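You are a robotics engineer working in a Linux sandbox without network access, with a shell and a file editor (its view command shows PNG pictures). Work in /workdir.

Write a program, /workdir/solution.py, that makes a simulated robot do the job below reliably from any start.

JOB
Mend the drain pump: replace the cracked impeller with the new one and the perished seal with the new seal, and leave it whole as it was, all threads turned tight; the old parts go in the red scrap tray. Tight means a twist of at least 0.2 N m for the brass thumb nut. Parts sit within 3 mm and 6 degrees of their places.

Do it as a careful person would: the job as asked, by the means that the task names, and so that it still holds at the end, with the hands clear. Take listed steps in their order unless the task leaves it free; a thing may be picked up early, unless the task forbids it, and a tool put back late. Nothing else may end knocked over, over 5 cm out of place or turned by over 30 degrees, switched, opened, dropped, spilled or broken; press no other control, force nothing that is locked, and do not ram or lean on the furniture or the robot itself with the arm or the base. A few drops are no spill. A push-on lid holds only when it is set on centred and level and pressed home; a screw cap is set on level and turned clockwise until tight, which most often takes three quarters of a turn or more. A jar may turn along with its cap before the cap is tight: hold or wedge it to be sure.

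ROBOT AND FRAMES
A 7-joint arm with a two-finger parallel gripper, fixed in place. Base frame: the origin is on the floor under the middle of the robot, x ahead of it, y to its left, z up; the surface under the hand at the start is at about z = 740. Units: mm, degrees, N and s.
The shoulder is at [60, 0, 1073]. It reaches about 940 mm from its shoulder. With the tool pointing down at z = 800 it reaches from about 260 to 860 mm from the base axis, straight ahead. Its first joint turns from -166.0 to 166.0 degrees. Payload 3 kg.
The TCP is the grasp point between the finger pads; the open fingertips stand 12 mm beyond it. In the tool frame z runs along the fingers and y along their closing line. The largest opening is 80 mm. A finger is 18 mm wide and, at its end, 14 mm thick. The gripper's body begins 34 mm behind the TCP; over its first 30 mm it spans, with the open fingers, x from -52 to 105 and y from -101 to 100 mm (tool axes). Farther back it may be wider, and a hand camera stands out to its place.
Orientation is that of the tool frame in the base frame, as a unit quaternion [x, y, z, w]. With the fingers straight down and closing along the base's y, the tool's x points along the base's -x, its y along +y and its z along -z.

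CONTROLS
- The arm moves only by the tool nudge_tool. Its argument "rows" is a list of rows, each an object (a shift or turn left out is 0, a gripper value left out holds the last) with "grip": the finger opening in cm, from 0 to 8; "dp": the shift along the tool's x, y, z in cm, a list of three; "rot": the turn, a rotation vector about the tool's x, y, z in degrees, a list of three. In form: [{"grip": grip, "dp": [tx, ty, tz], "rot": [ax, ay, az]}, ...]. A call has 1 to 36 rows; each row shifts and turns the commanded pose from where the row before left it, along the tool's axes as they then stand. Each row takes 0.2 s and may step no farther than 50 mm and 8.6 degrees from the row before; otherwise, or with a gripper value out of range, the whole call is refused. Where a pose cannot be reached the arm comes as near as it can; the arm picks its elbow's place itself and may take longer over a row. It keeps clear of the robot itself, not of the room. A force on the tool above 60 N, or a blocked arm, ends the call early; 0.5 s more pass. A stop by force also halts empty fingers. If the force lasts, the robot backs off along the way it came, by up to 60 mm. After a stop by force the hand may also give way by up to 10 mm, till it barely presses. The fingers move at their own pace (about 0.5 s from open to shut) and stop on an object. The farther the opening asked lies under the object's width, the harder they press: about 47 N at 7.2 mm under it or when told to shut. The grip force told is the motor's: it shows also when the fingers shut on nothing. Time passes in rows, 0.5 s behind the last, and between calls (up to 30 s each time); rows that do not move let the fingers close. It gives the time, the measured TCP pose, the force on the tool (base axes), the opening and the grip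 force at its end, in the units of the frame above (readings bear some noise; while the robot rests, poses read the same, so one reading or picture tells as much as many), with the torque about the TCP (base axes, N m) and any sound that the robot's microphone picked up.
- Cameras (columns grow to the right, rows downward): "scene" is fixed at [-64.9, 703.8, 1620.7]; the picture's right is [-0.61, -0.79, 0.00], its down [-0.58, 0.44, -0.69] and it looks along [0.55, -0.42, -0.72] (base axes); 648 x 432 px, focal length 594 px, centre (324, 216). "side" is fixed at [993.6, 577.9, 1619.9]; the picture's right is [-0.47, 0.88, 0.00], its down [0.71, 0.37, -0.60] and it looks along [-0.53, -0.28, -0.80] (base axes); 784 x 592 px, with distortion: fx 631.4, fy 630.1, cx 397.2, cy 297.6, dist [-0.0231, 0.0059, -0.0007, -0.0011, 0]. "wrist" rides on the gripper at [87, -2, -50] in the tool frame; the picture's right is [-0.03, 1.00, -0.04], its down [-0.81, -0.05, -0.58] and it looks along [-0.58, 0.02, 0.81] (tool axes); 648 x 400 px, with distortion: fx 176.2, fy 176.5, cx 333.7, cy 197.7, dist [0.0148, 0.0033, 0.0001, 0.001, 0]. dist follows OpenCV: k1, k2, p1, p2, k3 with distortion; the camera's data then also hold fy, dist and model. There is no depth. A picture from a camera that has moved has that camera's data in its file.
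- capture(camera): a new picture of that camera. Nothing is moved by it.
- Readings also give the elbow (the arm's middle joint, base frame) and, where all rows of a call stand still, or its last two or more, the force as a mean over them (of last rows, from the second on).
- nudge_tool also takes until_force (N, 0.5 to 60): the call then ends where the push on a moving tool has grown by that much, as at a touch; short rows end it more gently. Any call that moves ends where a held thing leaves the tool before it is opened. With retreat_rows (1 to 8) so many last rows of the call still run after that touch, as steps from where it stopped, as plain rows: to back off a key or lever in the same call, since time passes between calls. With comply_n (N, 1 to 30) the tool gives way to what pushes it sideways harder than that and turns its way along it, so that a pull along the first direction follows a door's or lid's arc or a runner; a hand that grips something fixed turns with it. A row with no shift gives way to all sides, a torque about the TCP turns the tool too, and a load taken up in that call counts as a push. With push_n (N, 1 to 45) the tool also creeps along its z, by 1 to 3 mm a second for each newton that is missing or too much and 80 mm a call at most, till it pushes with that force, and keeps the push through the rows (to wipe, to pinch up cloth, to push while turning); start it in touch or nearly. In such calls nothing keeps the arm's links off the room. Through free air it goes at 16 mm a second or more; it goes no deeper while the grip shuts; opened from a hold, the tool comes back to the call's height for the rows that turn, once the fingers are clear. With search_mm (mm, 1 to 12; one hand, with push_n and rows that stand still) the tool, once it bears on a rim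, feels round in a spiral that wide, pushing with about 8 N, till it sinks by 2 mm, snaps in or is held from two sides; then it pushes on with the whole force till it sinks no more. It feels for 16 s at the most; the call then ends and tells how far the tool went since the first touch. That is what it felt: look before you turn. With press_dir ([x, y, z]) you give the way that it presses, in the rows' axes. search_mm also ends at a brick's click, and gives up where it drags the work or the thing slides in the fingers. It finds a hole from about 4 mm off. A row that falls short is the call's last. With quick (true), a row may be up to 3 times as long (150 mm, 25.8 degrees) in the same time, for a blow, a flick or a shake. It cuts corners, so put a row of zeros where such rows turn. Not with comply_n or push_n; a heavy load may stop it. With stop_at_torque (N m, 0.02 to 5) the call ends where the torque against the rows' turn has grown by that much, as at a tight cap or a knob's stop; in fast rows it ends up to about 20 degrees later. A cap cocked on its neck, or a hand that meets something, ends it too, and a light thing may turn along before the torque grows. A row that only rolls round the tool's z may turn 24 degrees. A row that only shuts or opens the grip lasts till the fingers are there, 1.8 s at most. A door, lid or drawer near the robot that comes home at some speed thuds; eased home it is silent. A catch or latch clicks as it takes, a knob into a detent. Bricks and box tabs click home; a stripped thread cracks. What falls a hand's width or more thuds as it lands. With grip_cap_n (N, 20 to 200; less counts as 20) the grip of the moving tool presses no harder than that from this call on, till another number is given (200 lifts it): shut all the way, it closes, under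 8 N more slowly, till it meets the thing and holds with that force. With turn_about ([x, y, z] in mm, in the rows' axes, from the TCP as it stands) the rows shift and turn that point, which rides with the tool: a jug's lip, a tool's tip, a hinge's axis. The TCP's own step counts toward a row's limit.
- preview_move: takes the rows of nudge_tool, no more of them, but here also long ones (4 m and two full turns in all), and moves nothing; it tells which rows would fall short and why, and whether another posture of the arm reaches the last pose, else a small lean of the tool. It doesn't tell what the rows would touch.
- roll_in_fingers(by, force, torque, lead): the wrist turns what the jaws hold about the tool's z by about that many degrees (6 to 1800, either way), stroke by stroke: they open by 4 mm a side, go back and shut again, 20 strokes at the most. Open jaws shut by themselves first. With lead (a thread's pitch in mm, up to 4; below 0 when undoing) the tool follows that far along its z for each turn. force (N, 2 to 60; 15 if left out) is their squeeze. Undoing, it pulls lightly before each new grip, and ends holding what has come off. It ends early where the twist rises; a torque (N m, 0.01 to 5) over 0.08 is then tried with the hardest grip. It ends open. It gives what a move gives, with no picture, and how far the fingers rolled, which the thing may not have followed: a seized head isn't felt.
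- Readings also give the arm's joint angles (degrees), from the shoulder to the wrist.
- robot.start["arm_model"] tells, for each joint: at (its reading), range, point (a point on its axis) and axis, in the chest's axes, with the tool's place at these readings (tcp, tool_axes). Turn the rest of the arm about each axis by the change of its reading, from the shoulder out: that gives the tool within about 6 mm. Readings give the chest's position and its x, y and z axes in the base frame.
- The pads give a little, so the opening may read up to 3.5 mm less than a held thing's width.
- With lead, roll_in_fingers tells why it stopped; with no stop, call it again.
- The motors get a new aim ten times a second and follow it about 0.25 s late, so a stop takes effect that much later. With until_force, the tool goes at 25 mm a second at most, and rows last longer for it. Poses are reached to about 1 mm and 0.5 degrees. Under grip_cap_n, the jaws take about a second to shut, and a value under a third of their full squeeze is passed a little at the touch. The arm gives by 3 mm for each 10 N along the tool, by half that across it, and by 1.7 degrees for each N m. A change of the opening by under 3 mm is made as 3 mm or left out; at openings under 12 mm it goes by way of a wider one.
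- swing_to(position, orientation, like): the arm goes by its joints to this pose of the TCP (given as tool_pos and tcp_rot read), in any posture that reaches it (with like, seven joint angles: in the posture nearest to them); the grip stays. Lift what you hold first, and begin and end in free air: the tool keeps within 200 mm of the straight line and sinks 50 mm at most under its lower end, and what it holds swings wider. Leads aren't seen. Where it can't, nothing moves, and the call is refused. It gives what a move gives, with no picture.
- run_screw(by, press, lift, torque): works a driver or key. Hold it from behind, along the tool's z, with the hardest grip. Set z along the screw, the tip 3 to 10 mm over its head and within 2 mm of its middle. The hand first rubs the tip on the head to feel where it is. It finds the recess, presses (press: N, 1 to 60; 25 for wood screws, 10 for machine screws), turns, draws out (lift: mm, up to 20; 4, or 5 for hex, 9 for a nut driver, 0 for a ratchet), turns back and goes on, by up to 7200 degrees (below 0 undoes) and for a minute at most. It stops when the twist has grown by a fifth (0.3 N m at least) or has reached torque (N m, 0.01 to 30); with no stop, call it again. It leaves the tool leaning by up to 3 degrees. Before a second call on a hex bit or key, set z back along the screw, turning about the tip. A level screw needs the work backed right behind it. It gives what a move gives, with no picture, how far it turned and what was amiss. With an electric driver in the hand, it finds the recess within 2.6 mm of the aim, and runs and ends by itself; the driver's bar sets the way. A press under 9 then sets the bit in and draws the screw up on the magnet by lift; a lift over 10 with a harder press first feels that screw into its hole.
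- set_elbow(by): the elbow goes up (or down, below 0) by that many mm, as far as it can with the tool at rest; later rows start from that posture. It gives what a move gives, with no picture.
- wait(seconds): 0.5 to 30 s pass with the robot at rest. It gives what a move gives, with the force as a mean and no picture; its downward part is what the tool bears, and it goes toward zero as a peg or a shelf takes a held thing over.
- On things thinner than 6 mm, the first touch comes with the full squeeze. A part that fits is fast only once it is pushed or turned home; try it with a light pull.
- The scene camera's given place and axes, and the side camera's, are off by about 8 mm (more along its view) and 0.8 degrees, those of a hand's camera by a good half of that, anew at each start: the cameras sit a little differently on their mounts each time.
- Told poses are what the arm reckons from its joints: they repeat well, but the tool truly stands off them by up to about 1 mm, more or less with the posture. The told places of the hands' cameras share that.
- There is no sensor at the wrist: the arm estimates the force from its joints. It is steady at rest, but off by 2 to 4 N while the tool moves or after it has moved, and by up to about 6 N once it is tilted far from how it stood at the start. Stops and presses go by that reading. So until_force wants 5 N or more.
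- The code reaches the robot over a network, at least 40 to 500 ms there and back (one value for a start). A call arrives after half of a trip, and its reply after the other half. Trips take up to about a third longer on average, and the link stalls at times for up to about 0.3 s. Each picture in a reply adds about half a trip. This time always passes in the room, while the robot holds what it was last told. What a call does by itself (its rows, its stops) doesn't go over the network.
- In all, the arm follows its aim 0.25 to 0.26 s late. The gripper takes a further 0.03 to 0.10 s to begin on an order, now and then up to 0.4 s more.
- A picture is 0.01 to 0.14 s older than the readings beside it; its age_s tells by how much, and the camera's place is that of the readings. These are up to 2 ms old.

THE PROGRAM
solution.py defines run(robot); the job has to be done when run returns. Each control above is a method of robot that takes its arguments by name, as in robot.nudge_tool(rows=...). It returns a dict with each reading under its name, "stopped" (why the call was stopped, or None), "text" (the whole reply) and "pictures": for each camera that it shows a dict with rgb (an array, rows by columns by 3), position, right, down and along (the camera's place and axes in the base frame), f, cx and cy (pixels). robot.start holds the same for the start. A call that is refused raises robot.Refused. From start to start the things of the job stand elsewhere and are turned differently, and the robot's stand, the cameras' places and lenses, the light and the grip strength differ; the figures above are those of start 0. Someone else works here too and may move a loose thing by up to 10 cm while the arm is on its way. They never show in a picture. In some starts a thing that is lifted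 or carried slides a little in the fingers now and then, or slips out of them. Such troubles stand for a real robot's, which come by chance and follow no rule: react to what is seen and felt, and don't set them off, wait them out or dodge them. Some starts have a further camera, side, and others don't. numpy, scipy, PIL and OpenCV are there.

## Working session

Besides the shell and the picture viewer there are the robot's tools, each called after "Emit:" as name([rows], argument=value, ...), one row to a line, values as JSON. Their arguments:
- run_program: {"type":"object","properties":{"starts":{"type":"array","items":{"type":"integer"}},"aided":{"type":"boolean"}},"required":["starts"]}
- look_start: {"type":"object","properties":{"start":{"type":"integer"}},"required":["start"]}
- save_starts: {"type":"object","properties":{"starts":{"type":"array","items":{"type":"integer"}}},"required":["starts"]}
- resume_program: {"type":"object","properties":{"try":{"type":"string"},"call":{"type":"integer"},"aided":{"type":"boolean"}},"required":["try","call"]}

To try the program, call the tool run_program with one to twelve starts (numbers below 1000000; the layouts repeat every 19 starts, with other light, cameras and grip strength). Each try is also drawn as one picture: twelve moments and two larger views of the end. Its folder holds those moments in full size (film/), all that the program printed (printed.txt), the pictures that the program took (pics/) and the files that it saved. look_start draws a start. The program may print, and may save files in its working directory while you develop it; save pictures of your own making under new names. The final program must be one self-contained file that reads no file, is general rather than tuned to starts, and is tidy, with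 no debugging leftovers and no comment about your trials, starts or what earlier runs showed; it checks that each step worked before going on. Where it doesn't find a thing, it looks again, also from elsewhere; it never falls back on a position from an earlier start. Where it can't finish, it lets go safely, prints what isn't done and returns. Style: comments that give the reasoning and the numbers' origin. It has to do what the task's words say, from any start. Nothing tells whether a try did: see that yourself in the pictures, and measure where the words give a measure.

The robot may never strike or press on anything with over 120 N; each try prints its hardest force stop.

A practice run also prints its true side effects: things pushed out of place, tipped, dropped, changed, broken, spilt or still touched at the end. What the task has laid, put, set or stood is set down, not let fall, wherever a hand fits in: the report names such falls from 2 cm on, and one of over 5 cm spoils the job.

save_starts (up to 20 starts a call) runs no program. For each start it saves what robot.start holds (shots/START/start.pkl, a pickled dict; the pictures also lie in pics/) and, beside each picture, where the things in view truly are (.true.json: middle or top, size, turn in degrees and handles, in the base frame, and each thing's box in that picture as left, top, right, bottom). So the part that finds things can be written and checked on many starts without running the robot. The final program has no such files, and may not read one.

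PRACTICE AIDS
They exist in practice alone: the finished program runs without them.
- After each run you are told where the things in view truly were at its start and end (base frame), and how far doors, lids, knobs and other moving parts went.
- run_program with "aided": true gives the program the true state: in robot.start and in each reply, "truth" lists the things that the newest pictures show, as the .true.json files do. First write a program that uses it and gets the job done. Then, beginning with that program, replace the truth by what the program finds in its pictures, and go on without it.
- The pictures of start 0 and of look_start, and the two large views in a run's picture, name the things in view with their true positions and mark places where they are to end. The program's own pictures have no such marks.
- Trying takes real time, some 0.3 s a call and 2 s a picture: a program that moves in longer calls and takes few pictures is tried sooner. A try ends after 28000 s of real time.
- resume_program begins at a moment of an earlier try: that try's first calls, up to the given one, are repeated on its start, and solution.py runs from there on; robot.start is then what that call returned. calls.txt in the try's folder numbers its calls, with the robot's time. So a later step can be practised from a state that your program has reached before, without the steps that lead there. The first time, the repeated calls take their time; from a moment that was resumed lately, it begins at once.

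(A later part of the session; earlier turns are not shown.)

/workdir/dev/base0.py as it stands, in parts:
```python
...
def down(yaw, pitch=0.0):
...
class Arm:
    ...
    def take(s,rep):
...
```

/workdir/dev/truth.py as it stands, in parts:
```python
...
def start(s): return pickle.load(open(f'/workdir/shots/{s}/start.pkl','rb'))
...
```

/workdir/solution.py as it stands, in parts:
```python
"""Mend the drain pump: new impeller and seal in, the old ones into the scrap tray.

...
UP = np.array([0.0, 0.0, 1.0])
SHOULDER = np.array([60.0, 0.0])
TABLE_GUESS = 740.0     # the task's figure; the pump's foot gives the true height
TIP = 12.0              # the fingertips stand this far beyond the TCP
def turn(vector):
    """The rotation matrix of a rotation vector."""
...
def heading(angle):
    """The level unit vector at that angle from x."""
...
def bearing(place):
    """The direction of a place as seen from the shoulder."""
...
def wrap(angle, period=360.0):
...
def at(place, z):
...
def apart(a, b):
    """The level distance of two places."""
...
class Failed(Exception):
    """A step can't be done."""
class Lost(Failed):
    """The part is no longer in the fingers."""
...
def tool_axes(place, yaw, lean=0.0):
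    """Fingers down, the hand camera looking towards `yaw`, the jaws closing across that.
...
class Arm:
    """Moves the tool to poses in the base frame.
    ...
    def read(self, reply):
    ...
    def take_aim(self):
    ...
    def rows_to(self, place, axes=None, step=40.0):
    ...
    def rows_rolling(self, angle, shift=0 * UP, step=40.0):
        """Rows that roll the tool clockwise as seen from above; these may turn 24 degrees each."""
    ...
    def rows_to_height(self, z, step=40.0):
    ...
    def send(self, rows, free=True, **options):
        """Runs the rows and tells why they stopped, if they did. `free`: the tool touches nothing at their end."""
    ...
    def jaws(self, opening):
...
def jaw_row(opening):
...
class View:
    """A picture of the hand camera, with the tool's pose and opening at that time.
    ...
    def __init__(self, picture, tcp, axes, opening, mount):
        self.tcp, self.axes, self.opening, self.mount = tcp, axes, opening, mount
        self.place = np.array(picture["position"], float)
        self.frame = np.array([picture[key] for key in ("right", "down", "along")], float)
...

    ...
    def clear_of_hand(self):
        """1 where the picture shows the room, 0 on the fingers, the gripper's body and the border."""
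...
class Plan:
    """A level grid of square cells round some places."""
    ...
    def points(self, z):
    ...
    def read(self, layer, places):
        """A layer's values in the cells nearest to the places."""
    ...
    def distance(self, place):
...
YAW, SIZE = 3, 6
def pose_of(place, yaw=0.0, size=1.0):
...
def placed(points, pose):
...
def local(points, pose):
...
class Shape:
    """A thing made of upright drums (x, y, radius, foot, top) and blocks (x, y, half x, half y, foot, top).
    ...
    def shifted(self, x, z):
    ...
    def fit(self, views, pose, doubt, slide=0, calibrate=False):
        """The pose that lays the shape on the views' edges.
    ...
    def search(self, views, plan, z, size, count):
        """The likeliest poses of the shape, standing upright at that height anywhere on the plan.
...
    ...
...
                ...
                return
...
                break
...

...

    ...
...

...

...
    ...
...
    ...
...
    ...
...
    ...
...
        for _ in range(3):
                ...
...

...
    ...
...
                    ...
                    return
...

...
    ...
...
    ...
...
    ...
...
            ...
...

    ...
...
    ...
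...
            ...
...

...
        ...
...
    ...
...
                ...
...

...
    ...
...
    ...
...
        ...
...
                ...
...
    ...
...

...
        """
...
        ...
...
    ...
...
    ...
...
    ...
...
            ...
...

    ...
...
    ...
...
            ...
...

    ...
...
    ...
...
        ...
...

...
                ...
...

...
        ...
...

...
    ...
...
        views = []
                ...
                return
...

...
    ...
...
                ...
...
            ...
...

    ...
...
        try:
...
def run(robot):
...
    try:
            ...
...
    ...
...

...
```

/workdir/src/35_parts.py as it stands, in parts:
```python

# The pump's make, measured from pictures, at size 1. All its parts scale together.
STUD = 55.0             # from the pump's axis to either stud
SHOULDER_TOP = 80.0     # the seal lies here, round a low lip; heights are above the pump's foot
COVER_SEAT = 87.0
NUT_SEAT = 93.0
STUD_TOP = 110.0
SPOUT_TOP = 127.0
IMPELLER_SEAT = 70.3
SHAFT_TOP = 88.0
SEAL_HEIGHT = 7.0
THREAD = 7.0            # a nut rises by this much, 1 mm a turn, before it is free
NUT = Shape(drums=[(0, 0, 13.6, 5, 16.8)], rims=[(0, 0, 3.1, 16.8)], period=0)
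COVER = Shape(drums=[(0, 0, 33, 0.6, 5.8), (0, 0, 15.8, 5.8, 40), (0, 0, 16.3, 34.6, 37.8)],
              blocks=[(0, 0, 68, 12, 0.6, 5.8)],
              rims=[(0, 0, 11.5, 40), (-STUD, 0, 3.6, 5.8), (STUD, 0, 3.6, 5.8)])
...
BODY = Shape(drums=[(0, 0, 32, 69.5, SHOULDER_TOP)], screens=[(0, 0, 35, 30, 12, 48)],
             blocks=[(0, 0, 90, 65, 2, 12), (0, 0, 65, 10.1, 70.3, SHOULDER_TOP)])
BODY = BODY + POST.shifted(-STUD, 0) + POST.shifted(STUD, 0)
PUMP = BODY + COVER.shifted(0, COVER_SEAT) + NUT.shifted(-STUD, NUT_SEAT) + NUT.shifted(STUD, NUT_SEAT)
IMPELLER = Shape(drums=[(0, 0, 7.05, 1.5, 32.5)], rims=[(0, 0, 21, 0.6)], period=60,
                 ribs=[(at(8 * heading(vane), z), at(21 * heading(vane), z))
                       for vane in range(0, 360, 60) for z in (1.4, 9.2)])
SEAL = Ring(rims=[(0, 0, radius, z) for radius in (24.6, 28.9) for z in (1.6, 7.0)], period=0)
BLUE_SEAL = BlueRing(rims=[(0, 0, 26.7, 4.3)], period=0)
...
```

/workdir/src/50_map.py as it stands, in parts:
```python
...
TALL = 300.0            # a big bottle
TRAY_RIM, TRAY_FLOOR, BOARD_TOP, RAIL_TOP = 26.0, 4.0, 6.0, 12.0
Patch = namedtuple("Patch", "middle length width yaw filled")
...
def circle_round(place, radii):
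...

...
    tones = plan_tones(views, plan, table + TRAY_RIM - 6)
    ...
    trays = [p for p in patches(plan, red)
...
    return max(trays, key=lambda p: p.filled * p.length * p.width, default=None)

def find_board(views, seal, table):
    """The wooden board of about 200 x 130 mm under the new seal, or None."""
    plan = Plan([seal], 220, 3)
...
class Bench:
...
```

```bash
cd /workdir && sed -i 's/for z in (0.8, 6.2)/for z in (1.6, 7.0)/; s/(0, 0, 26.7, 3.5)/(0, 0, 26.7, 4.3)/' src/35_parts.py && cat >> src/35_parts.py <<'EOF'


class Part:
    """A part of the pump: how it looks, how it is held, and where it lay when last seen."""

    def __init__(self, name, shape, size, radius, height, width, depth, seat, stud=0.0):
        self.name, self.shape, self.seat, self.stud = name, shape, seat, stud
        self.radius, self.height, self.width = radius * size, height * size, width * size
        self.grip = self.height - depth + TIP       # the TCP over its foot, the tips `depth` under its top
        self.soft = shape in (SEAL, BLUE_SEAL)
        # A seal stays round, and in the fingers, when squeezed by 3 mm; rigid parts get the full grip.
        self.shut = self.width - 3.2 if self.soft else 0.0
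        self.open = self.width + (9 if self.soft else 14)
        self.pose = None        # None while it is on the pump or in the hand
        self.in_hand = None     # its foot in tool axes, and its yaw less the tool's
EOF
cat > src/60_hand.py <<'EOF'


# ---------------------------------------------------------------------------------------------
# Finding, fetching and carrying
# ---------------------------------------------------------------------------------------------

HIGH = TALL + 50        # TCP heights over the table at which a held part clears everything,
LOW = 185.0             # and at which it clears the pump
TWIST = (-95, 193)      # yaws, from the bearing, that leave the last joint some 20 degrees to spare
# How far the numbers of a pose may be off, for a thing first found, and for one known to stand there.
FOUND = np.array([6, 6, 5, 8, 0, 0, 0.0])
STANDING = np.array([4, 4, 0, 4, 0, 0, 0.0])


class Worker:
    def __init__(self, robot):
        self.robot, self.arm = robot, Arm(robot)
        self.mount = np.zeros(6)
        self.table = TABLE_GUESS
        self.pump, self.pump_shape = None, PUMP
        self.bench = self.tray = self.board = self.held = None
        self.parts = []

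    # --- moving

    def move(self, make_rows, free=True):
        """Runs a move to its end. The robot also stops for a seal that merely sags, so it then looks and goes on."""
        for _ in range(4):
            stop = self.arm.send(make_rows(), free)
            if not stop:
                return
            if "left the tool" not in stop:
                break
            self.check_hold()
        raise Failed(f"the arm stopped: {stop}")

    def path(self, place, count):
        """Points on the way to a place, on an arc round the shoulder so as to stay within reach."""
        ends = [(apart(p, SHOULDER), bearing(p), p[2]) for p in (self.arm.aim, place)]
        return np.array([at(SHOULDER, z) + reach * heading(way) for reach, way, z in np.linspace(*ends, count + 1)])

    def glide(self, place, yaw=None, lean=0.0, step=40.0):
        arm = self.arm
        yaw = arm.yaw if yaw is None else yaw

        def rows():
            length = np.linalg.norm(np.diff(self.path(place, 10), axis=0), axis=1).max() * 10
            count = int(np.ceil(max(length / step, abs(yaw - arm.yaw) / 23.5, abs(lean - arm.lean) / 8, 1)))
            turns = np.linspace((arm.yaw, arm.lean), (yaw, lean), count + 1)
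            return [row for point, angles in zip(self.path(place, count)[1:], turns[1:])
                    for row in arm.rows_to(point, tool_axes(point, *angles), 48)]

        self.move(rows)

    def rise(self, by, step=40.0):
        self.glide(self.arm.aim + by * UP, step=step)

    def travel(self, place, yaw, lean=0.0):
        """Up, across and down. It stays low, where a part that slips falls least, unless something tall is near."""
        arm = self.arm
        near_tall = not self.bench or self.bench.plan.read(self.bench.room(LOW - 40), self.path(place, 60)).min() < 135
        z = max(self.table + (HIGH if near_tall else LOW), place[2], arm.aim[2])
        if z > arm.aim[2] + 2:
            self.rise(z - arm.aim[2])
        self.glide(at(place, z), yaw, lean)
        if z > place[2] + 0.5:
            self.glide(place, yaw, lean)

    def settle(self, place, axes):
        """The arm ends a move some 0.5 mm off and drops smaller shifts: go off and back until it reads right."""
        arm = self.arm
        self.move(lambda: arm.rows_to(place, axes))
        for allowed in (0.25, 0.25, 0.3, 0.3, 0.4, 0.5, 0.6):
            if apart(arm.tcp, place) <= allowed:
                return
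            self.move(lambda: arm.rows_to(place + (1.5, 1.5, 0)) + arm.rows_to(place, axes) + [{}])

    def feel_down(self, z, expected=None, force=6.0):
        """Lowers the tool to z and tells whether it touched on the way. A touch above `expected` is tried twice."""
        arm = self.arm
        for _ in range(5):
            before = arm.tcp[2]
            stop = arm.send(arm.rows_to_height(z, 2.5), free=False, until_force=force)
            if not stop:
                return False
            if "left the tool" in stop:
                self.check_hold()
            elif arm.tcp[2] < (z if expected is None else expected) + 1.5 or arm.tcp[2] > before - 1:
                break
        return True

    def best_yaw(self, place, along=None, spare=0):
        """The yaw, free or `along` a line, that leaves the hand most room; among good ones, the nearest."""
        first, last = bearing(place) + TWIST[0] + spare, bearing(place) + TWIST[1] - spare
        yaws = np.arange(first, last, 5) if along is None else np.arange(first + (along - first) % 180, last, 180)
        liked = (self.arm.yaw - bearing(self.arm.aim) + 20) / 2 + bearing(place)
        return yaws[np.argmax(np.minimum(self.bench.clearances(place, yaws), 50) - 0.03 * abs(yaws - liked))]

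    # --- looking

    def look(self):
        arm = self.arm
        return View(self.robot.capture(camera="wrist")["pictures"]["wrist"], arm.tcp, arm.axes, arm.opening, self.mount)

    def look_from_above(self, place):
        """A lean of 28 degrees points the camera nearly straight down, 70 mm short of the fingers."""
        way, reach = bearing(place), np.clip(apart(place, SHOULDER) + 90, 480, 830)
        self.travel(at(SHOULDER, self.table + HIGH) + reach * heading(way), way, 28)
        if self.arm.opening < 78:
            self.arm.jaws(80)
        return self.look()

    def on_pump(self, x, z):
        return placed((x, 0, z), self.pump)

    def lying(self, but=None):
        return [part for part in self.parts if part.pose is not None and part is not but]

    def find_pump(self, views):
        """The pump's likeliest pose in views from above, or None."""
        size = 0.97 if self.pump is None else self.pump[SIZE]
        doubt = (10, 10, 8, 5, 0, 0, 0.04) if self.pump is None else STANDING * 2
        poses = self.pump_shape.search(views, Plan([view.tcp for view in views], 330, 4), self.table, size, 4)
        poses = [self.pump_shape.fit(views, pose, doubt, slide=8) for pose in poses]
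        scores = [self.pump_shape.likeness(views, pose) for pose in poses]
        # The pump scores about 0.4; the board or the tray, taken for its base, about 0.2.
        return poses[np.argmax(scores)] if max(scores, default=0) > 0.27 else None

    def follow_pump(self):
        """Looks at the pump from close by, as it stands free and work on it shifts it a little."""
        for _ in range(3):
            view = self.look()
            pose = self.pump_shape.fit([view], self.pump, STANDING, slide=6)
            if self.pump_shape.likeness([view], pose) > 0.22:
                self.pump = pose
                return view
            back, yaw = local(self.arm.aim, self.pump), self.arm.yaw
            self.glide(at(self.arm.aim, self.table + HIGH))
            pose = self.find_pump([self.look()])
            if pose is not None:
                pose[YAW] = self.pump[YAW] + wrap(pose[YAW] - self.pump[YAW], 180)
                self.pump = pose
                self.travel(placed(back, pose), yaw)
        raise Failed("the pump can't be made out")

    def find_part(self, part, views, plan, heights):
        """The part's likeliest pose at one of these heights, or None."""
        best, best_score = None, 0.15 if part.shape is not BLUE_SEAL else 0.22
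        for z in heights:
            for pose in part.shape.search(views, plan, z, self.pump[SIZE], 6):
                pose = part.shape.fit(views, pose, FOUND, slide=2)
                if any(apart(pose, other.pose) < 15 for other in self.lying(part)):
                    continue
                score = part.shape.likeness(views, pose)
                if self.bench:          # labels, lids and floor tiles have round marks too
                    around = circle_round(pose[:3], [part.radius + 15])
                    score -= 0.15 * self.bench.plan.read((self.bench.heights == TALL) | ~self.bench.top, around).mean()
                if score > best_score and (z > self.table + 40 or apart(pose, self.pump) > 75):
                    best, best_score = pose, score
        return best

    def map_bench(self, views):
        places = [self.pump, self.tray.middle] + [part.pose for part in self.lying()]
        bench = self.bench = Bench(views, places, self.table, self.pump_shape, self.pump)
        x, y, size = bench.plan.x, bench.plan.y, self.pump[SIZE]
        base = Patch(self.pump[:2], 180 * size, 130 * size, self.pump[YAW], 1)
        for patch, height in ((self.tray, TRAY_RIM), (self.board, RAIL_TOP), (base, 12)):
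            if patch:
                bench.name(inside(patch, x, y, 3), inside(patch, x, y, 22), height)
        # Ears, nuts, coils and outlet all stay within 76 mm of the pump's axis.
        bench.name(bench.plan.distance(self.pump) < 76 * size, bench.plan.distance(self.pump) < 120, SPOUT_TOP * size)
        for part in self.lying():
            near = bench.plan.distance(part.pose) < part.radius + 18
            bench.name(near, near, 0)
        bench.drop_specks()

    def seek(self, part):
        """Looks for a part that isn't where it was, from above and then from more and more sides."""
        last, views = part.pose.copy(), []
        way = bearing(last)
        for side, spread in ((90, 90), (-90, 90), (0, 150), (180, 150), (90, 280), (-90, 280)):
            views.append(self.look_from_above(last[:3] + spread * heading(way + side)))
            if len(views) % 2 == 0:
                pose = self.find_part(part, views, Plan([last], 100 + 70 * len(views), 2), [self.table + 4])
                if pose is None and apart(last, self.pump) < 90:
                    pose = self.find_part(part, views, Plan([self.pump], 70, 2), [self.on_pump(0, part.seat + 4)[2]])
                if pose is not None:
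                    pose[YAW] = last[YAW] + wrap(pose[YAW] - last[YAW], part.shape.period or 360)
                    part.pose = pose
                    return
        raise Failed(f"the {part.name} can't be found")

    def spot(self, part):
        """Looks at a lying part from close by; tells whether it is there, and mends its pose."""
        view = self.look()
        pose = part.pose.copy()
        if pose[2] < self.table + 20 and not part.soft:     # what it stands on is known better than seen
            pose[2] = self.table + max([0] + [height for patch, height in ((self.board, BOARD_TOP), (self.tray, TRAY_FLOOR))
                                              if patch and inside(patch, *pose[:2], 0)])
            doubt = STANDING
        else:
            doubt = STANDING + (0, 0, 2, 0, 0, 0, 0)
        pose = part.shape.fit([view], pose, doubt, slide=8)
        if part.shape.likeness([view], pose) < 0.13:
            return False
        part.pose = pose
        return True

    # --- holding

    def take_hold(self, part, pose):
        """Shuts the fingers on the part standing at that pose; tells whether they met it."""
        arm = self.arm
        arm.jaws(part.shut)
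        if not part.soft and abs(arm.opening - part.width) > 4:
            return False
        foot = (pose[:3] - arm.tcp) @ arm.axes * (1, 0, 1)      # the jaws centre it along their own line
        self.held, part.pose, part.in_hand = part, None, (foot, pose[YAW] - arm.yaw)
        return True

    def held_pose(self):
        foot, yaw = self.held.in_hand
        pose = pose_of(self.arm.tcp + self.arm.axes @ foot, self.arm.yaw + yaw, self.pump[SIZE])
        pose[4:6] = self.arm.lean * heading(bearing(self.arm.tcp) - 90)[:2]
        return pose

    def see_held(self, view):
        """The held part's pose in that view, and how well it shows."""
        shape = self.held.shape
        pose = shape.fit([view], self.held_pose(), (2, 2, 3, 3, 3, 3, 0), slide=8)
        return pose, shape.likeness([view], pose)

    def check_hold(self):
        part = self.held
        # A seal is too soft for the jaws to feel.
        if part and (self.see_held(self.look())[1] < 0.14 if part.soft else self.arm.opening < part.width - 5):
            part.pose, self.held = pose_of(at(self.arm.tcp, self.table), self.held_pose()[YAW], self.pump[SIZE]), None
            raise Lost(f"the {part.name} slipped from the fingers")

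    def let_go(self):
        self.arm.jaws(self.held.open)
        self.held = None

    def grip_line(self, part):
        """The line that the camera must look along for a grip on the lying part, if any."""
        if part.shape is COVER:         # both ears in view
            return part.pose[YAW] + 90
        if part.soft and apart(part.pose, self.pump) < 40:      # fingers between the studs
            return self.pump[YAW]
        if part.soft and self.board and inside(self.board, *part.pose[:2], 0):      # fingers beside the rails
            return self.board.yaw
        return None

    def pick_up(self, part):
        arm = self.arm
        for _ in range(6):
            grip = part.pose[:3] + part.grip * UP
            yaw = self.best_yaw(grip, self.grip_line(part))
            self.travel(grip + 38 * UP, yaw)
            arm.jaws(max(part.open, 50))
            if not self.spot(part):
                self.seek(part)
                continue
            grip = part.pose[:3] + part.grip * UP
            arm.jaws(part.open)
            self.settle(at(grip, part.pose[2] + part.height + TIP + 5), tool_axes(grip, yaw))
            if self.feel_down(grip[2]):
                if arm.tcp[2] > grip[2] + 3:        # a finger has come down on it
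                    continue
                self.rise(1.2)
            if self.take_hold(part, part.pose):
                self.rise(25, step=6)
                self.check_hold()
                return
            arm.jaws(part.open)
        raise Failed(f"the {part.name} can't be picked up")

    def set_down(self, place, yaw):
        """Stands the held part on the surface at that place, by touch."""
        part, z = self.held, place[2] - self.held.in_hand[0][2]
        self.travel(at(place, z + 45), yaw)
        self.check_hold()
        self.glide(at(place, z + 16), yaw, self.lean_at(at(place, z - 8)), step=12)
        if not self.feel_down(z - 8, expected=z + 1):
            raise Failed(f"there is nothing to stand the {part.name} on")
        part.pose = pose_of(at(self.held_pose(), place[2]), self.held_pose()[YAW], self.pump[SIZE])
        self.let_go()
        self.rise(38, step=15)

    def lean_at(self, place):
        return np.degrees(np.arccos(-tool_axes(place, 0)[2, 2]))

    def bring(self, part, put):
        """Gets the part in hand and puts it away with `put`; after a slip it finds it and begins again."""
        for _ in range(5):
            try:
                if self.held is not part:
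                    self.pick_up(part)
                return put()
            except Lost:
                self.seek(part)
        raise Failed(f"the {part.name} keeps slipping")

    def park(self):
        """Stands the held part on bare table near the pump, with room for the hand and the forearm."""
        bench, plan, part = self.bench, self.bench.plan, self.held
        bare = np.minimum(plan.step * ndimage.distance_transform_edt(bench.bare & bench.top), bench.room(1, self.lying()))
        reach, tall = plan.distance(SHOULDER), bench.room(LOW - 40)
        under_forearm = SHOULDER + (plan.points(0)[..., :2] - SHOULDER) * (1 - 230 / np.maximum(reach, 230))[..., None]

        def short(room, wanted):
            return np.maximum(wanted - room, 0)

        cost = (plan.distance(self.pump) + 20 * short(bare, part.radius + 45) + 20 * short(bench.room(45), 135)
                + 5 * short(tall, 200) + 2 * short(plan.read(tall, under_forearm), 130)
                + 20 * short(reach, 380) + 20 * short(760, reach))
        place = plan.points(self.table)[np.unravel_index(cost.argmin(), cost.shape)]
        self.set_down(place, self.best_yaw(place + part.grip * UP))
EOF
cat > src/70_job.py <<'EOF'


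# ---------------------------------------------------------------------------------------------
# The job
# ---------------------------------------------------------------------------------------------

class Mender(Worker):

    # --- taking stock

    def lookouts(self):
        """Places to look at from above: round where the scene camera looks, then farther afield."""
        scene = self.robot.start["pictures"]["scene"]
        eye, along = np.array(scene["position"]), np.array(scene["along"])
        middle = np.clip(bearing(eye + along * (TABLE_GUESS - eye[2]) / along[2]), -30, 30)
        side = 1 if bearing(self.arm.tcp) > middle else -1
        for reach, way in ((550, 25), (550, 0), (550, -25), (400, -12), (400, 18), (600, 45),
                           (740, 25), (740, 0), (740, -25), (600, -45)):
            yield at(SHOULDER, 0) + reach * heading(middle + side * way)

    def take_stock(self):
        lookouts = self.lookouts()
        views = [self.look_from_above(next(lookouts)) for _ in range(3)]

        def look_for(name, find):
            while (found := find()) is None:
                place = next(lookouts, None)
                if place is None:
                    raise Failed(f"the {name} can't be found")
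                views.append(self.look_from_above(place))
            return found

        views.append(self.look_from_above(look_for("pump", lambda: self.find_pump(views))))
        self.pump = look_for("pump", lambda: self.find_pump(views))
        self.measure_pump(views)
        self.name_parts(self.pump[SIZE])

        def around(step):
            return Plan([view.tcp for view in views], 350, step)

        views.append(self.look_from_above(look_for("tray", lambda: find_tray(views, around(3), self.table, 0.6)).middle))
        self.tray = look_for("tray", lambda: find_tray(views[-1:], around(3), self.table) or find_tray(views, around(3), self.table))
        seal, impeller = self.new_seal, self.new_impeller
        seal.pose = look_for(seal.name, lambda: self.find_part(seal, views, around(2), [self.table + RAIL_TOP]))
        views.append(self.look_from_above(seal.pose))
        self.board = find_board(views, seal.pose[:3], self.table)
        self.map_bench(views)
        impeller.pose = look_for(impeller.name, lambda: self.find_part(impeller, views, around(2), [self.table + 2]))
        views.append(self.look_from_above(impeller.pose))
        self.map_bench(views)

    def measure_pump(self, views):
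        """Finds the pump's pose and size, and with them the camera's true mount.

        Rolling the hand over the pump swings the mount's error round, which tells it from the pump's
        place. No roll does that for the height, so the spout's top is touched.
        """
        arm, doubt, way = self.arm, np.array([10, 10, 10, 5, 0, 0, 0.04]), bearing(self.pump)
        self.pump = PUMP.fit(views, self.pump, doubt, slide=10, calibrate=True)
        self.travel(self.on_pump(0, SPOUT_TOP) + 110 * UP - 25 * heading(way), way)
        views = views + [self.look()]
        self.pump = PUMP.fit(views, self.pump, doubt, slide=12, calibrate=True)
        for twist in (-60, 50, 160):
            self.glide(self.on_pump(0, SPOUT_TOP) + 35 * UP, way + twist, step=20)
            views.append(self.look())
        self.pump = PUMP.fit(views, self.pump, doubt, slide=16, calibrate=True)
        top = self.on_pump(0, SPOUT_TOP) + TIP * UP
        arm.jaws(16)                    # both fingertips over the spout's wall
        self.glide(top + 10 * UP, way)
        if not self.feel_down(top[2] - 10, expected=top[2] + 1):
            raise Failed("the pump isn't where it was seen")
        self.mount[2] -= arm.tcp[2] - top[2]
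        self.pump[2] += arm.tcp[2] - top[2]
        for view in views:
            view.clear = view.clear_of_hand()
        for _ in range(2):              # the foot's height hangs on the size, and the size on the height
            self.pump = PUMP.fit(views, self.pump, doubt * (1, 1, 0, 1, 1, 1, 1), calibrate=True)
            self.table = self.pump[2] = arm.tcp[2] - TIP - SPOUT_TOP * self.pump[SIZE]

    def name_parts(self, size):
        # The fingers widen upwards and the spout stands close by, so a nut is held high up.
        self.nuts = [Part("thumb nut", NUT, size, 14.5, 17, 27.8, 9.5, NUT_SEAT, stud) for stud in (-STUD, STUD)]
        self.cover = Part("cover", COVER, size, 69, 40, 32, 22, COVER_SEAT)
        self.old_impeller, self.new_impeller = (Part(name, IMPELLER, size, 21, 35, 13, 14.5, IMPELLER_SEAT)
                                                for name in ("cracked impeller", "new impeller"))
        # The tips must stay off the housing under the old seal; the new one lies free on its rails.
        self.old_seal = Part("perished seal", SEAL, size, 29, SEAL_HEIGHT, 58, 5.8, SHOULDER_TOP)
        self.new_seal = Part("new seal", BLUE_SEAL, size, 29, SEAL_HEIGHT, 58, 7.3, SHOULDER_TOP)
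        self.parts = [*self.nuts, self.cover, self.old_impeller, self.new_impeller, self.old_seal, self.new_seal]

    # --- over the pump

    def hover(self, part, height, yaw):
        """Brings the hand to where it would hold the part's foot at that height over its seat, and looks."""
        self.travel(self.on_pump(part.stud, height) + part.grip * UP, yaw)
        self.check_hold()
        return self.follow_pump()

    def seat_of(self, part):
        return pose_of(self.on_pump(part.stud, part.seat), self.pump[YAW], self.pump[SIZE])

    def lift_off(self, part, along=None):
        """Takes a part straight up off its seat."""
        arm = self.arm
        yaw = self.best_yaw(self.seat_of(part)[:3] + part.grip * UP, along, 45)
        self.hover(part, part.seat + 40, yaw)
        for _ in range(3):
            seat = self.seat_of(part)
            arm.jaws(part.open)
            self.settle(seat[:3] + (part.height + TIP + 5) * UP, tool_axes(seat, yaw))
            if not self.feel_down(seat[2] + part.grip) and self.take_hold(part, seat):
                self.glide(seat[:3] + (part.grip + 36) * UP, step=4)
                return self.check_hold()
            arm.jaws(part.open)
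            self.rise(40)
            self.follow_pump()
        raise Failed(f"the {part.name} can't be gripped")

    def take_out(self, part, take, put):
        try:
            take()
        except Lost:
            self.seek(part)
        self.bring(part, put)

    def line_up(self, entry, yaw):
        """Holds the part over its seat, its foot just above the height `entry`; gives the TCP's height when seated."""
        arm, part = self.arm, self.held
        view = self.hover(part, entry + 14, yaw)
        pose, (seen, likeness) = self.held_pose(), self.see_held(view)
        # The cover's holes show it to 0.3 mm. Smaller parts show less exactly than the grip placed them.
        if likeness > 0.2 and (part.shape is COVER or np.linalg.norm(seen[:3] - pose[:3]) > 2.5):
            pose = seen
        seat = self.seat_of(part)
        twist = turn(wrap(seat[YAW] - pose[YAW], 180) * UP * (part.shape is COVER))
        target = seat[:3] + twist @ (arm.tcp - pose[:3])
        self.settle(target + ((entry - part.seat) * seat[SIZE] + 6) * UP, twist @ arm.axes)
        return target[2]

    def slip_on(self, entry, yaw, rest, push):
        """Lowers the held part onto its shaft or studs until it is within `rest` of its seat."""
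        arm = self.arm
        for attempt in range(4):
            seated = self.line_up(entry, yaw)
            self.feel_down(seated - 4, expected=seated + rest, force=5)
            if arm.tcp[2] > seated + rest:
                arm.send([{}] * 5, free=False, push_n=push * (1 + attempt / 3), search_mm=3 + attempt)
                arm.take_aim()
                self.check_hold()
                self.feel_down(seated - 4, expected=seated + rest, force=5)
            if arm.tcp[2] <= seated + rest:
                return seated
            self.rise(30, step=5)
        raise Failed(f"the {self.held.name} won't go on")

    # --- the nuts

    def stroke(self, place):
        """The widest range of yaws, a quarter turn at least, in which the hand swings clear of everything."""
        yaws = bearing(place) + np.arange(TWIST[0], TWIST[1] + 1, 6)
        gaps = self.bench.clearances(place, yaws)
        runs, _ = ndimage.label(gaps >= min(8, ndimage.minimum_filter1d(gaps, 16, mode="constant", cval=-1e3).max()))
        longest = yaws[runs == 1 + np.bincount(runs)[1:].argmax()]
        return longest[0], longest[-1]

    def regrip(self, nut, raised, yaw):
        """Opens, swings round to that yaw high enough to pass the spout, and grips the nut on its stud."""
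        arm, self.held = self.arm, None
        pose = self.seat_of(nut)
        pose[2] += raised
        grip = pose[:3] + nut.grip * UP
        self.move(lambda: [jaw_row(nut.width + 7)] + arm.rows_to(grip + 12 * UP) + arm.rows_rolling(arm.yaw - yaw)
                  + arm.rows_to(grip, tool_axes(grip, yaw), 6))
        if not self.take_hold(nut, pose):
            raise Failed("a thumb nut can't be gripped")

    def undo_nut(self, nut):
        arm = self.arm
        first, last = self.stroke(self.seat_of(nut)[:3] + nut.grip * UP)
        self.hover(nut, SPOUT_TOP + 5, first)
        turns = 0.0
        while turns < 2 * THREAD:
            self.regrip(nut, min(turns, THREAD), first)
            arm.send(arm.rows_rolling(first - last, (last - first) / 360 * UP) + [{}], free=False)
            turns += (arm.yaw - first) / 360
            if turns > THREAD - 1:
                # A light pull: the arm gives while the thread holds, and follows once the nut is free.
                before = arm.tcp[2]
                arm.send(arm.rows_to_height(before + 3.5) + [{}], free=False)
                if arm.tcp[2] > before + 2 and not arm.send(arm.rows_to_height(before + 18, 4), until_force=9):
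                    return self.check_hold()
                self.check_hold()
        raise Failed("a thumb nut won't come off")

    def do_up_nut(self):
        arm, nut = self.arm, self.held
        first, last = self.stroke(self.seat_of(nut)[:3] + nut.grip * UP)
        self.slip_on(STUD_TOP, last, THREAD + 3, 5)
        raised = THREAD * self.pump[SIZE]
        for _ in range(int(2 * THREAD * 360 / (last - first))):
            self.regrip(nut, max(raised, 0), last)
            # The stop acts late: asked for 0.35 N m, it leaves about 0.5, well over the 0.2 wanted.
            fall = np.clip(raised, 0, (last - first) / 360)
            stop = arm.send(arm.rows_rolling(last - first, -fall * UP) + [{}], free=False, stop_at_torque=0.35)
            raised -= (last - arm.yaw) / 360
            if (stop or raised < -1) and raised < 2 and self.is_tight(nut, last):
                self.let_go()
                return self.rise(35)
        self.let_go()
        raise Failed("a thumb nut won't tighten")

    def is_tight(self, nut, yaw):
        """With a fresh grip, a slow turn must meet 0.3 N m at once."""
        arm = self.arm
        self.regrip(nut, 0, yaw)
        rows = [row for _ in range(12) for row in arm.rows_rolling(1.5)]
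        return "torque" in (arm.send(rows, free=False, stop_at_torque=0.3) or "")

    # --- the steps

    def open_pump(self):
        for nut, left in zip(self.nuts, (NUT.shifted(STUD, NUT_SEAT), Shape())):
            self.take_out(nut, lambda: self.undo_nut(nut), self.park)
            self.pump_shape = BODY + COVER.shifted(0, COVER_SEAT) + left
        self.take_out(self.cover, lambda: self.lift_off(self.cover, self.pump[YAW] + 90), self.park)
        self.pump_shape = BODY

    def check_tray(self):
        """The tray is loose, so it is looked at again before anything is taken there."""
        views = []
        for shift in (0, 120, -120):
            views.append(self.look_from_above(at(self.tray.middle, 0) + shift * heading(bearing(self.tray.middle) + 90)))
            tray = find_tray(views, Plan([self.tray.middle], 280, 3), self.table)
            if tray:
                self.tray = tray
                return
        raise Failed("the tray can't be found")

    def scrap(self):
        """The impeller goes into the tray's nearest corner. That leaves its length to the seal and the fingers."""
        tray, middle = self.tray, at(self.tray.middle, self.table + TRAY_FLOOR)
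        along, across = (way * -np.sign(way @ heading(bearing(middle))) for way in map(heading, (tray.yaw, tray.yaw + 90)))
        if self.held.soft:
            place = middle - 12 * along - (tray.width / 2 - 50) * across
            self.set_down(place, self.best_yaw(place + self.held.grip * UP, tray.yaw + 90))
        else:
            place = middle + (tray.length / 2 - 37) * along + (tray.width / 2 - 39) * across
            self.set_down(place, self.best_yaw(place + self.held.grip * UP, bearing(place)))

    def change_impeller(self):
        self.check_tray()
        self.take_out(self.old_impeller, lambda: self.lift_off(self.old_impeller), self.scrap)
        self.bring(self.new_impeller, self.fit_impeller)

    def fit_impeller(self):
        # It is a push fit on the shaft; 20 N press it home.
        self.slip_on(SHAFT_TOP, self.best_yaw(self.on_pump(0, STUD_TOP), self.pump[YAW], 45), 1.5, 20)
        self.let_go()
        self.rise(35)

    def change_seal(self):
        self.check_tray()
        self.take_out(self.old_seal, lambda: self.lift_off(self.old_seal, self.pump[YAW]), self.scrap)
        self.bring(self.new_seal, self.fit_seal)

    def fit_seal(self):
        """Lays the seal on the lip. It has 0.6 mm of play there, so the jaws then nudge it to the middle until it drops."""
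        arm, seal = self.arm, self.held
        yaw = self.best_yaw(self.on_pump(0, STUD_TOP), self.pump[YAW], 50)
        self.line_up(STUD_TOP - 10, yaw)
        z = self.seat_of(seal)[2] + TIP + 1.2
        self.feel_down(z)
        self.let_go()
        off = 0 * UP
        for _ in range(5):
            seen = []
            for twist in (-45, 45):     # the studs leave no room for fingers on their own line
                place = at(self.pump[:3] - 0.7 * off / max(np.linalg.norm(off), 1), z)
                self.glide(place, yaw + twist)
                self.settle(place, tool_axes(place, yaw + twist))
                arm.send([jaw_row(seal.width - 0.8), {}, jaw_row(seal.open)])
                view = self.follow_pump()
                pose = BLUE_SEAL.fit([view], self.seat_of(seal), (3, 3, 2, 0, 3, 3, 0), slide=6)
                seen.append((*(pose - self.pump)[:2], BLUE_SEAL.likeness([view], pose)))
            off, likeness = at(np.mean(seen, 0), 0), np.mean(seen, 0)[2]
            self.rise(16)
            if likeness < 0.1:
                seal.pose = self.seat_of(seal)
                raise Lost("the new seal isn't on the pump")
            # A light press with the fingertips on its wall: riding on the lip, it stands 3 mm high.
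            top = self.seat_of(seal)[2] + seal.height + TIP
            arm.jaws(seal.width - 17)
            self.feel_down(top - 4, expected=top)
            seated = arm.tcp[2] < top + 1.3 and np.linalg.norm(off) < 1.3
            self.rise(10)
            if seated:
                return self.rise(25)
            arm.jaws(seal.open + 4)
            self.feel_down(z)
        raise Failed("the new seal won't seat")

    def close_pump(self):
        self.bring(self.cover, self.fit_cover)
        self.pump_shape = BODY + COVER.shifted(0, COVER_SEAT)
        for nut in self.nuts:
            self.bring(nut, self.do_up_nut)
            self.pump_shape += NUT.shifted(nut.stud, NUT_SEAT)

    def fit_cover(self):
        # The same way round as it came off, if the wrist gets there.
        first = bearing(self.pump) + TWIST[0]
        yaw = first + (self.pump[YAW] - self.cover.in_hand[1] - first) % 360
        self.slip_on(STUD_TOP, yaw if yaw < bearing(self.pump) + TWIST[1] else yaw - 180, 1.8, 8)
        self.let_go()
        self.rise(35)

    def stand_clear(self):
        """Puts down what is still held and lifts the hand."""
        try:
            if self.held:
                self.park()
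        except Failed:
            self.held = None
        self.arm.jaws(self.arm.opening + 6)
        self.glide(at(self.arm.aim, self.table + HIGH))


def run(robot):
    mender = Mender(robot)
    steps = [("finding the pump, the spares and the tray", mender.take_stock),
             ("taking off the nuts and the cover", mender.open_pump),
             ("changing the impeller", mender.change_impeller),
             ("changing the seal", mender.change_seal),
             ("refitting the cover and tightening the nuts", mender.close_pump)]
    try:
        while steps:
            steps[0][1]()
            del steps[0]
        print("The pump is mended.")
    except (Failed, robot.Refused) as trouble:
        print(f"Stopped, as {trouble}. Not done: {'; '.join(name for name, _ in steps)}.")
        mender.arm.take_aim()
    try:
        mender.stand_clear()
    except (Failed, robot.Refused) as trouble:
        print(f"The hand may not be clear, as {trouble}.")
EOF
python3 - <<'EOF'
s=open('/workdir/src/50_map.py').read()
s=s.replace('''def find_tray(views, plan, table):
    """The red rectangle of about 170 x 120 mm, or None."""''','''def find_tray(views, plan, table, share=0.8):
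    """The red rectangle of about 170 x 120 mm, or None. That share of its length, width and area must show."""''')
s=s.replace("if 135 < p.length < 215 and 92 < p.width < 155 and p.filled > 0.8]","\n             if 170 * share < p.length < 215 and 120 * share < p.width < 160 and p.filled > share]").replace("red) \n","red)\n")
s=s.replace("key=lambda p: p.filled, default","key=lambda p: p.filled * p.length * p.width, default")
open('/workdir/src/50_map.py','w').write(s)
EOF
cat > dev/logger.py <<'EOF'


# ---- dev logger (not part of the final program)
import pickle as _pk, traceback as _tb, functools as _ft
np.set_printoptions(suppress=True,precision=2,linewidth=250,legacy='1.25')
_G=dict(f=None,d=0,n=0,pic=0,t=0,truth=None,w=None)
def _log(*a):
    _G['f'].write(' '*_G['d']+' '.join(str(x) for x in a)+'\n'); _G['f'].flush()
def _fmt(x):
    if isinstance(x,Part): return x.name
    if isinstance(x,View): return 'view'
    if isinstance(x,(tuple,list)): return '('+','.join(_fmt(y) for y in x)+')' if not(len(x) and isinstance(x[0],View)) else f'{len(x)}v'
    if isinstance(x,(float,np.floating)): return f'{x:.2f}'
    if isinstance(x,np.ndarray): return str(x) if x.ndim==1 else 'M'
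    if callable(x) or isinstance(x,Plan): return '.'
    return str(x)
def _wrap(cls,name,enter=True):
    f=getattr(cls,name)
    @_ft.wraps(f)
    def g(self,*a,**k):
        if isinstance(self,Worker): _G['w']=self
        if enter: _log('>',name,*map(_fmt,a))
        _G['d']+=1
        try: r=f(self,*a,**k)
        except Exception as e: _G['d']-=1; _log('!',name,repr(e)); raise
        _G['d']-=1
        if name=='likeness': _log('L',_fmt(a[0]),_fmt(a[1]),_fmt(r))
        elif r is not None and not isinstance(r,View): _log('<',name,_fmt(r))
        if name=='measure_pump': _log('PUMP',self.pump,'mount',self.mount)
        if name=='take_hold' and r: _log('in_hand',_fmt(self.held.in_hand))
        if name in('take_stock','open_pump','change_impeller','change_seal','close_pump'): _state(self,name)
        return r
    setattr(cls,name,g)
def _state(w,name):
    b=w.bench
    _pk.dump(dict(call=_G['n'],mount=w.mount,table=w.table,pump=w.pump,tray=tuple(w.tray),board=w.board and tuple(w.board),bench={k:v for k,v in vars(b).items() if k!='plan'},plan=vars(b.plan),poses=[p.pose for p in w.parts]),open(f'state_{name}.pkl','wb')); _log('STATE',name,'call',_G['n'])
for _n in [n for c in (Worker,Mender) for n,v in vars(c).items() if callable(v) and not n.startswith('_')]:
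    if _n not in('move','path','glide','rise','look','on_pump','lying','held_pose','seat_of','lean_at','lookouts','grip_line','travel','check_hold','let_go','see_held','name_parts','follow_pump','hover','ground'): _wrap(Mender,_n,_n not in('best_yaw','stroke'))
_wrap(Shape,'likeness',False)
class _Spy:
    def __init__(s,r): s.r=r; s.start=r.start; s.Refused=r.Refused; s.last=r.start
    def __getattr__(s,name):
        def call(**k):
            r=getattr(s.r,name)(**k); _G['n']+=1
            if name=='capture':
                _G['pic']+=1; w=_G['w']
                _pk.dump(dict(rep=r,last={a:b for a,b in s.last.items() if a!='pictures'},mount=w.mount.copy(),pump=w.pump),open(f"v{_G['pic']:03d}.pkl",'wb'))
                p=s.last['tool_pos']
                _log(f"#{_G['n']} v{_G['pic']:03d}",*[f"T:{t['name'].split()[0][0]}-{t['name'].split()[-1]}{[int(x) for x in t['centre'][:2]+t['foot_top_z']]}y{t['yaw']:.0f}t{t.get('tilt')}".replace(' ','') for t in r.get('truth') or [] if 'centre' in t and apart(t['centre'],p)<70 and p[2]<1000])
            else:
                s.last=r; o={a:b for a,b in k.items() if a!='rows'}; R=Rotation.from_matrix(Rotation.from_quat(r['tcp_rot']).as_matrix()@np.diag([-1.,1,-1])).as_euler('xyz',degrees=True).round(1)
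                _log(f"#{_G['n']} t{r['time']} n{len(k.get('rows',[]))}",o or '',r['tool_pos'],R,'F',r['contact_force'],'Tz',r['torque'][2],'w',r['width'],'g',r['gripper_force'],'q',r['joint angles'][2],r['joint angles'][6],('STOP '+r['stopped'][:60].replace('the force on the tool changed by as much as was asked; the c','touch')) if r['stopped'] else '',*[f'{a}={b}' for a,b in r.items() if 'sound' in a or 'heard' in a or 'short' in a])
            return r
        return call
_run=run
def run(robot):
    _G.update(f=open('log.txt','w'),d=0,n=0,pic=0)
    try: _run(_Spy(robot))
    except Exception: _log(_tb.format_exc()); print(_tb.format_exc()[-400:])
EOF
cat > dev/mk.sh <<'EOF'
#!/bin/bash
# dev build (with logger) by default; "final" builds the clean file
cd /workdir; if [ "$1" = final ]; then cat src/*.py > solution.py; else cat src/*.py dev/logger.py "$@" > solution.py; fi; python3 -c "import solution" && wc -l solution.py
EOF
chmod +x dev/mk.sh; dev/mk.sh
```

```text
1465 solution.py
```

```bash
cd /workdir && wc -l src/* dev/logger.py solution.py
```

```text
    59 src/00_head.py
   112 src/10_arm.py
   109 src/20_view.py
   278 src/30_fit.py
    43 src/35_parts.py
   141 src/50_map.py
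   318 src/60_hand.py
   346 src/70_job.py
    59 dev/logger.py
  1465 solution.py
  2930 total
```

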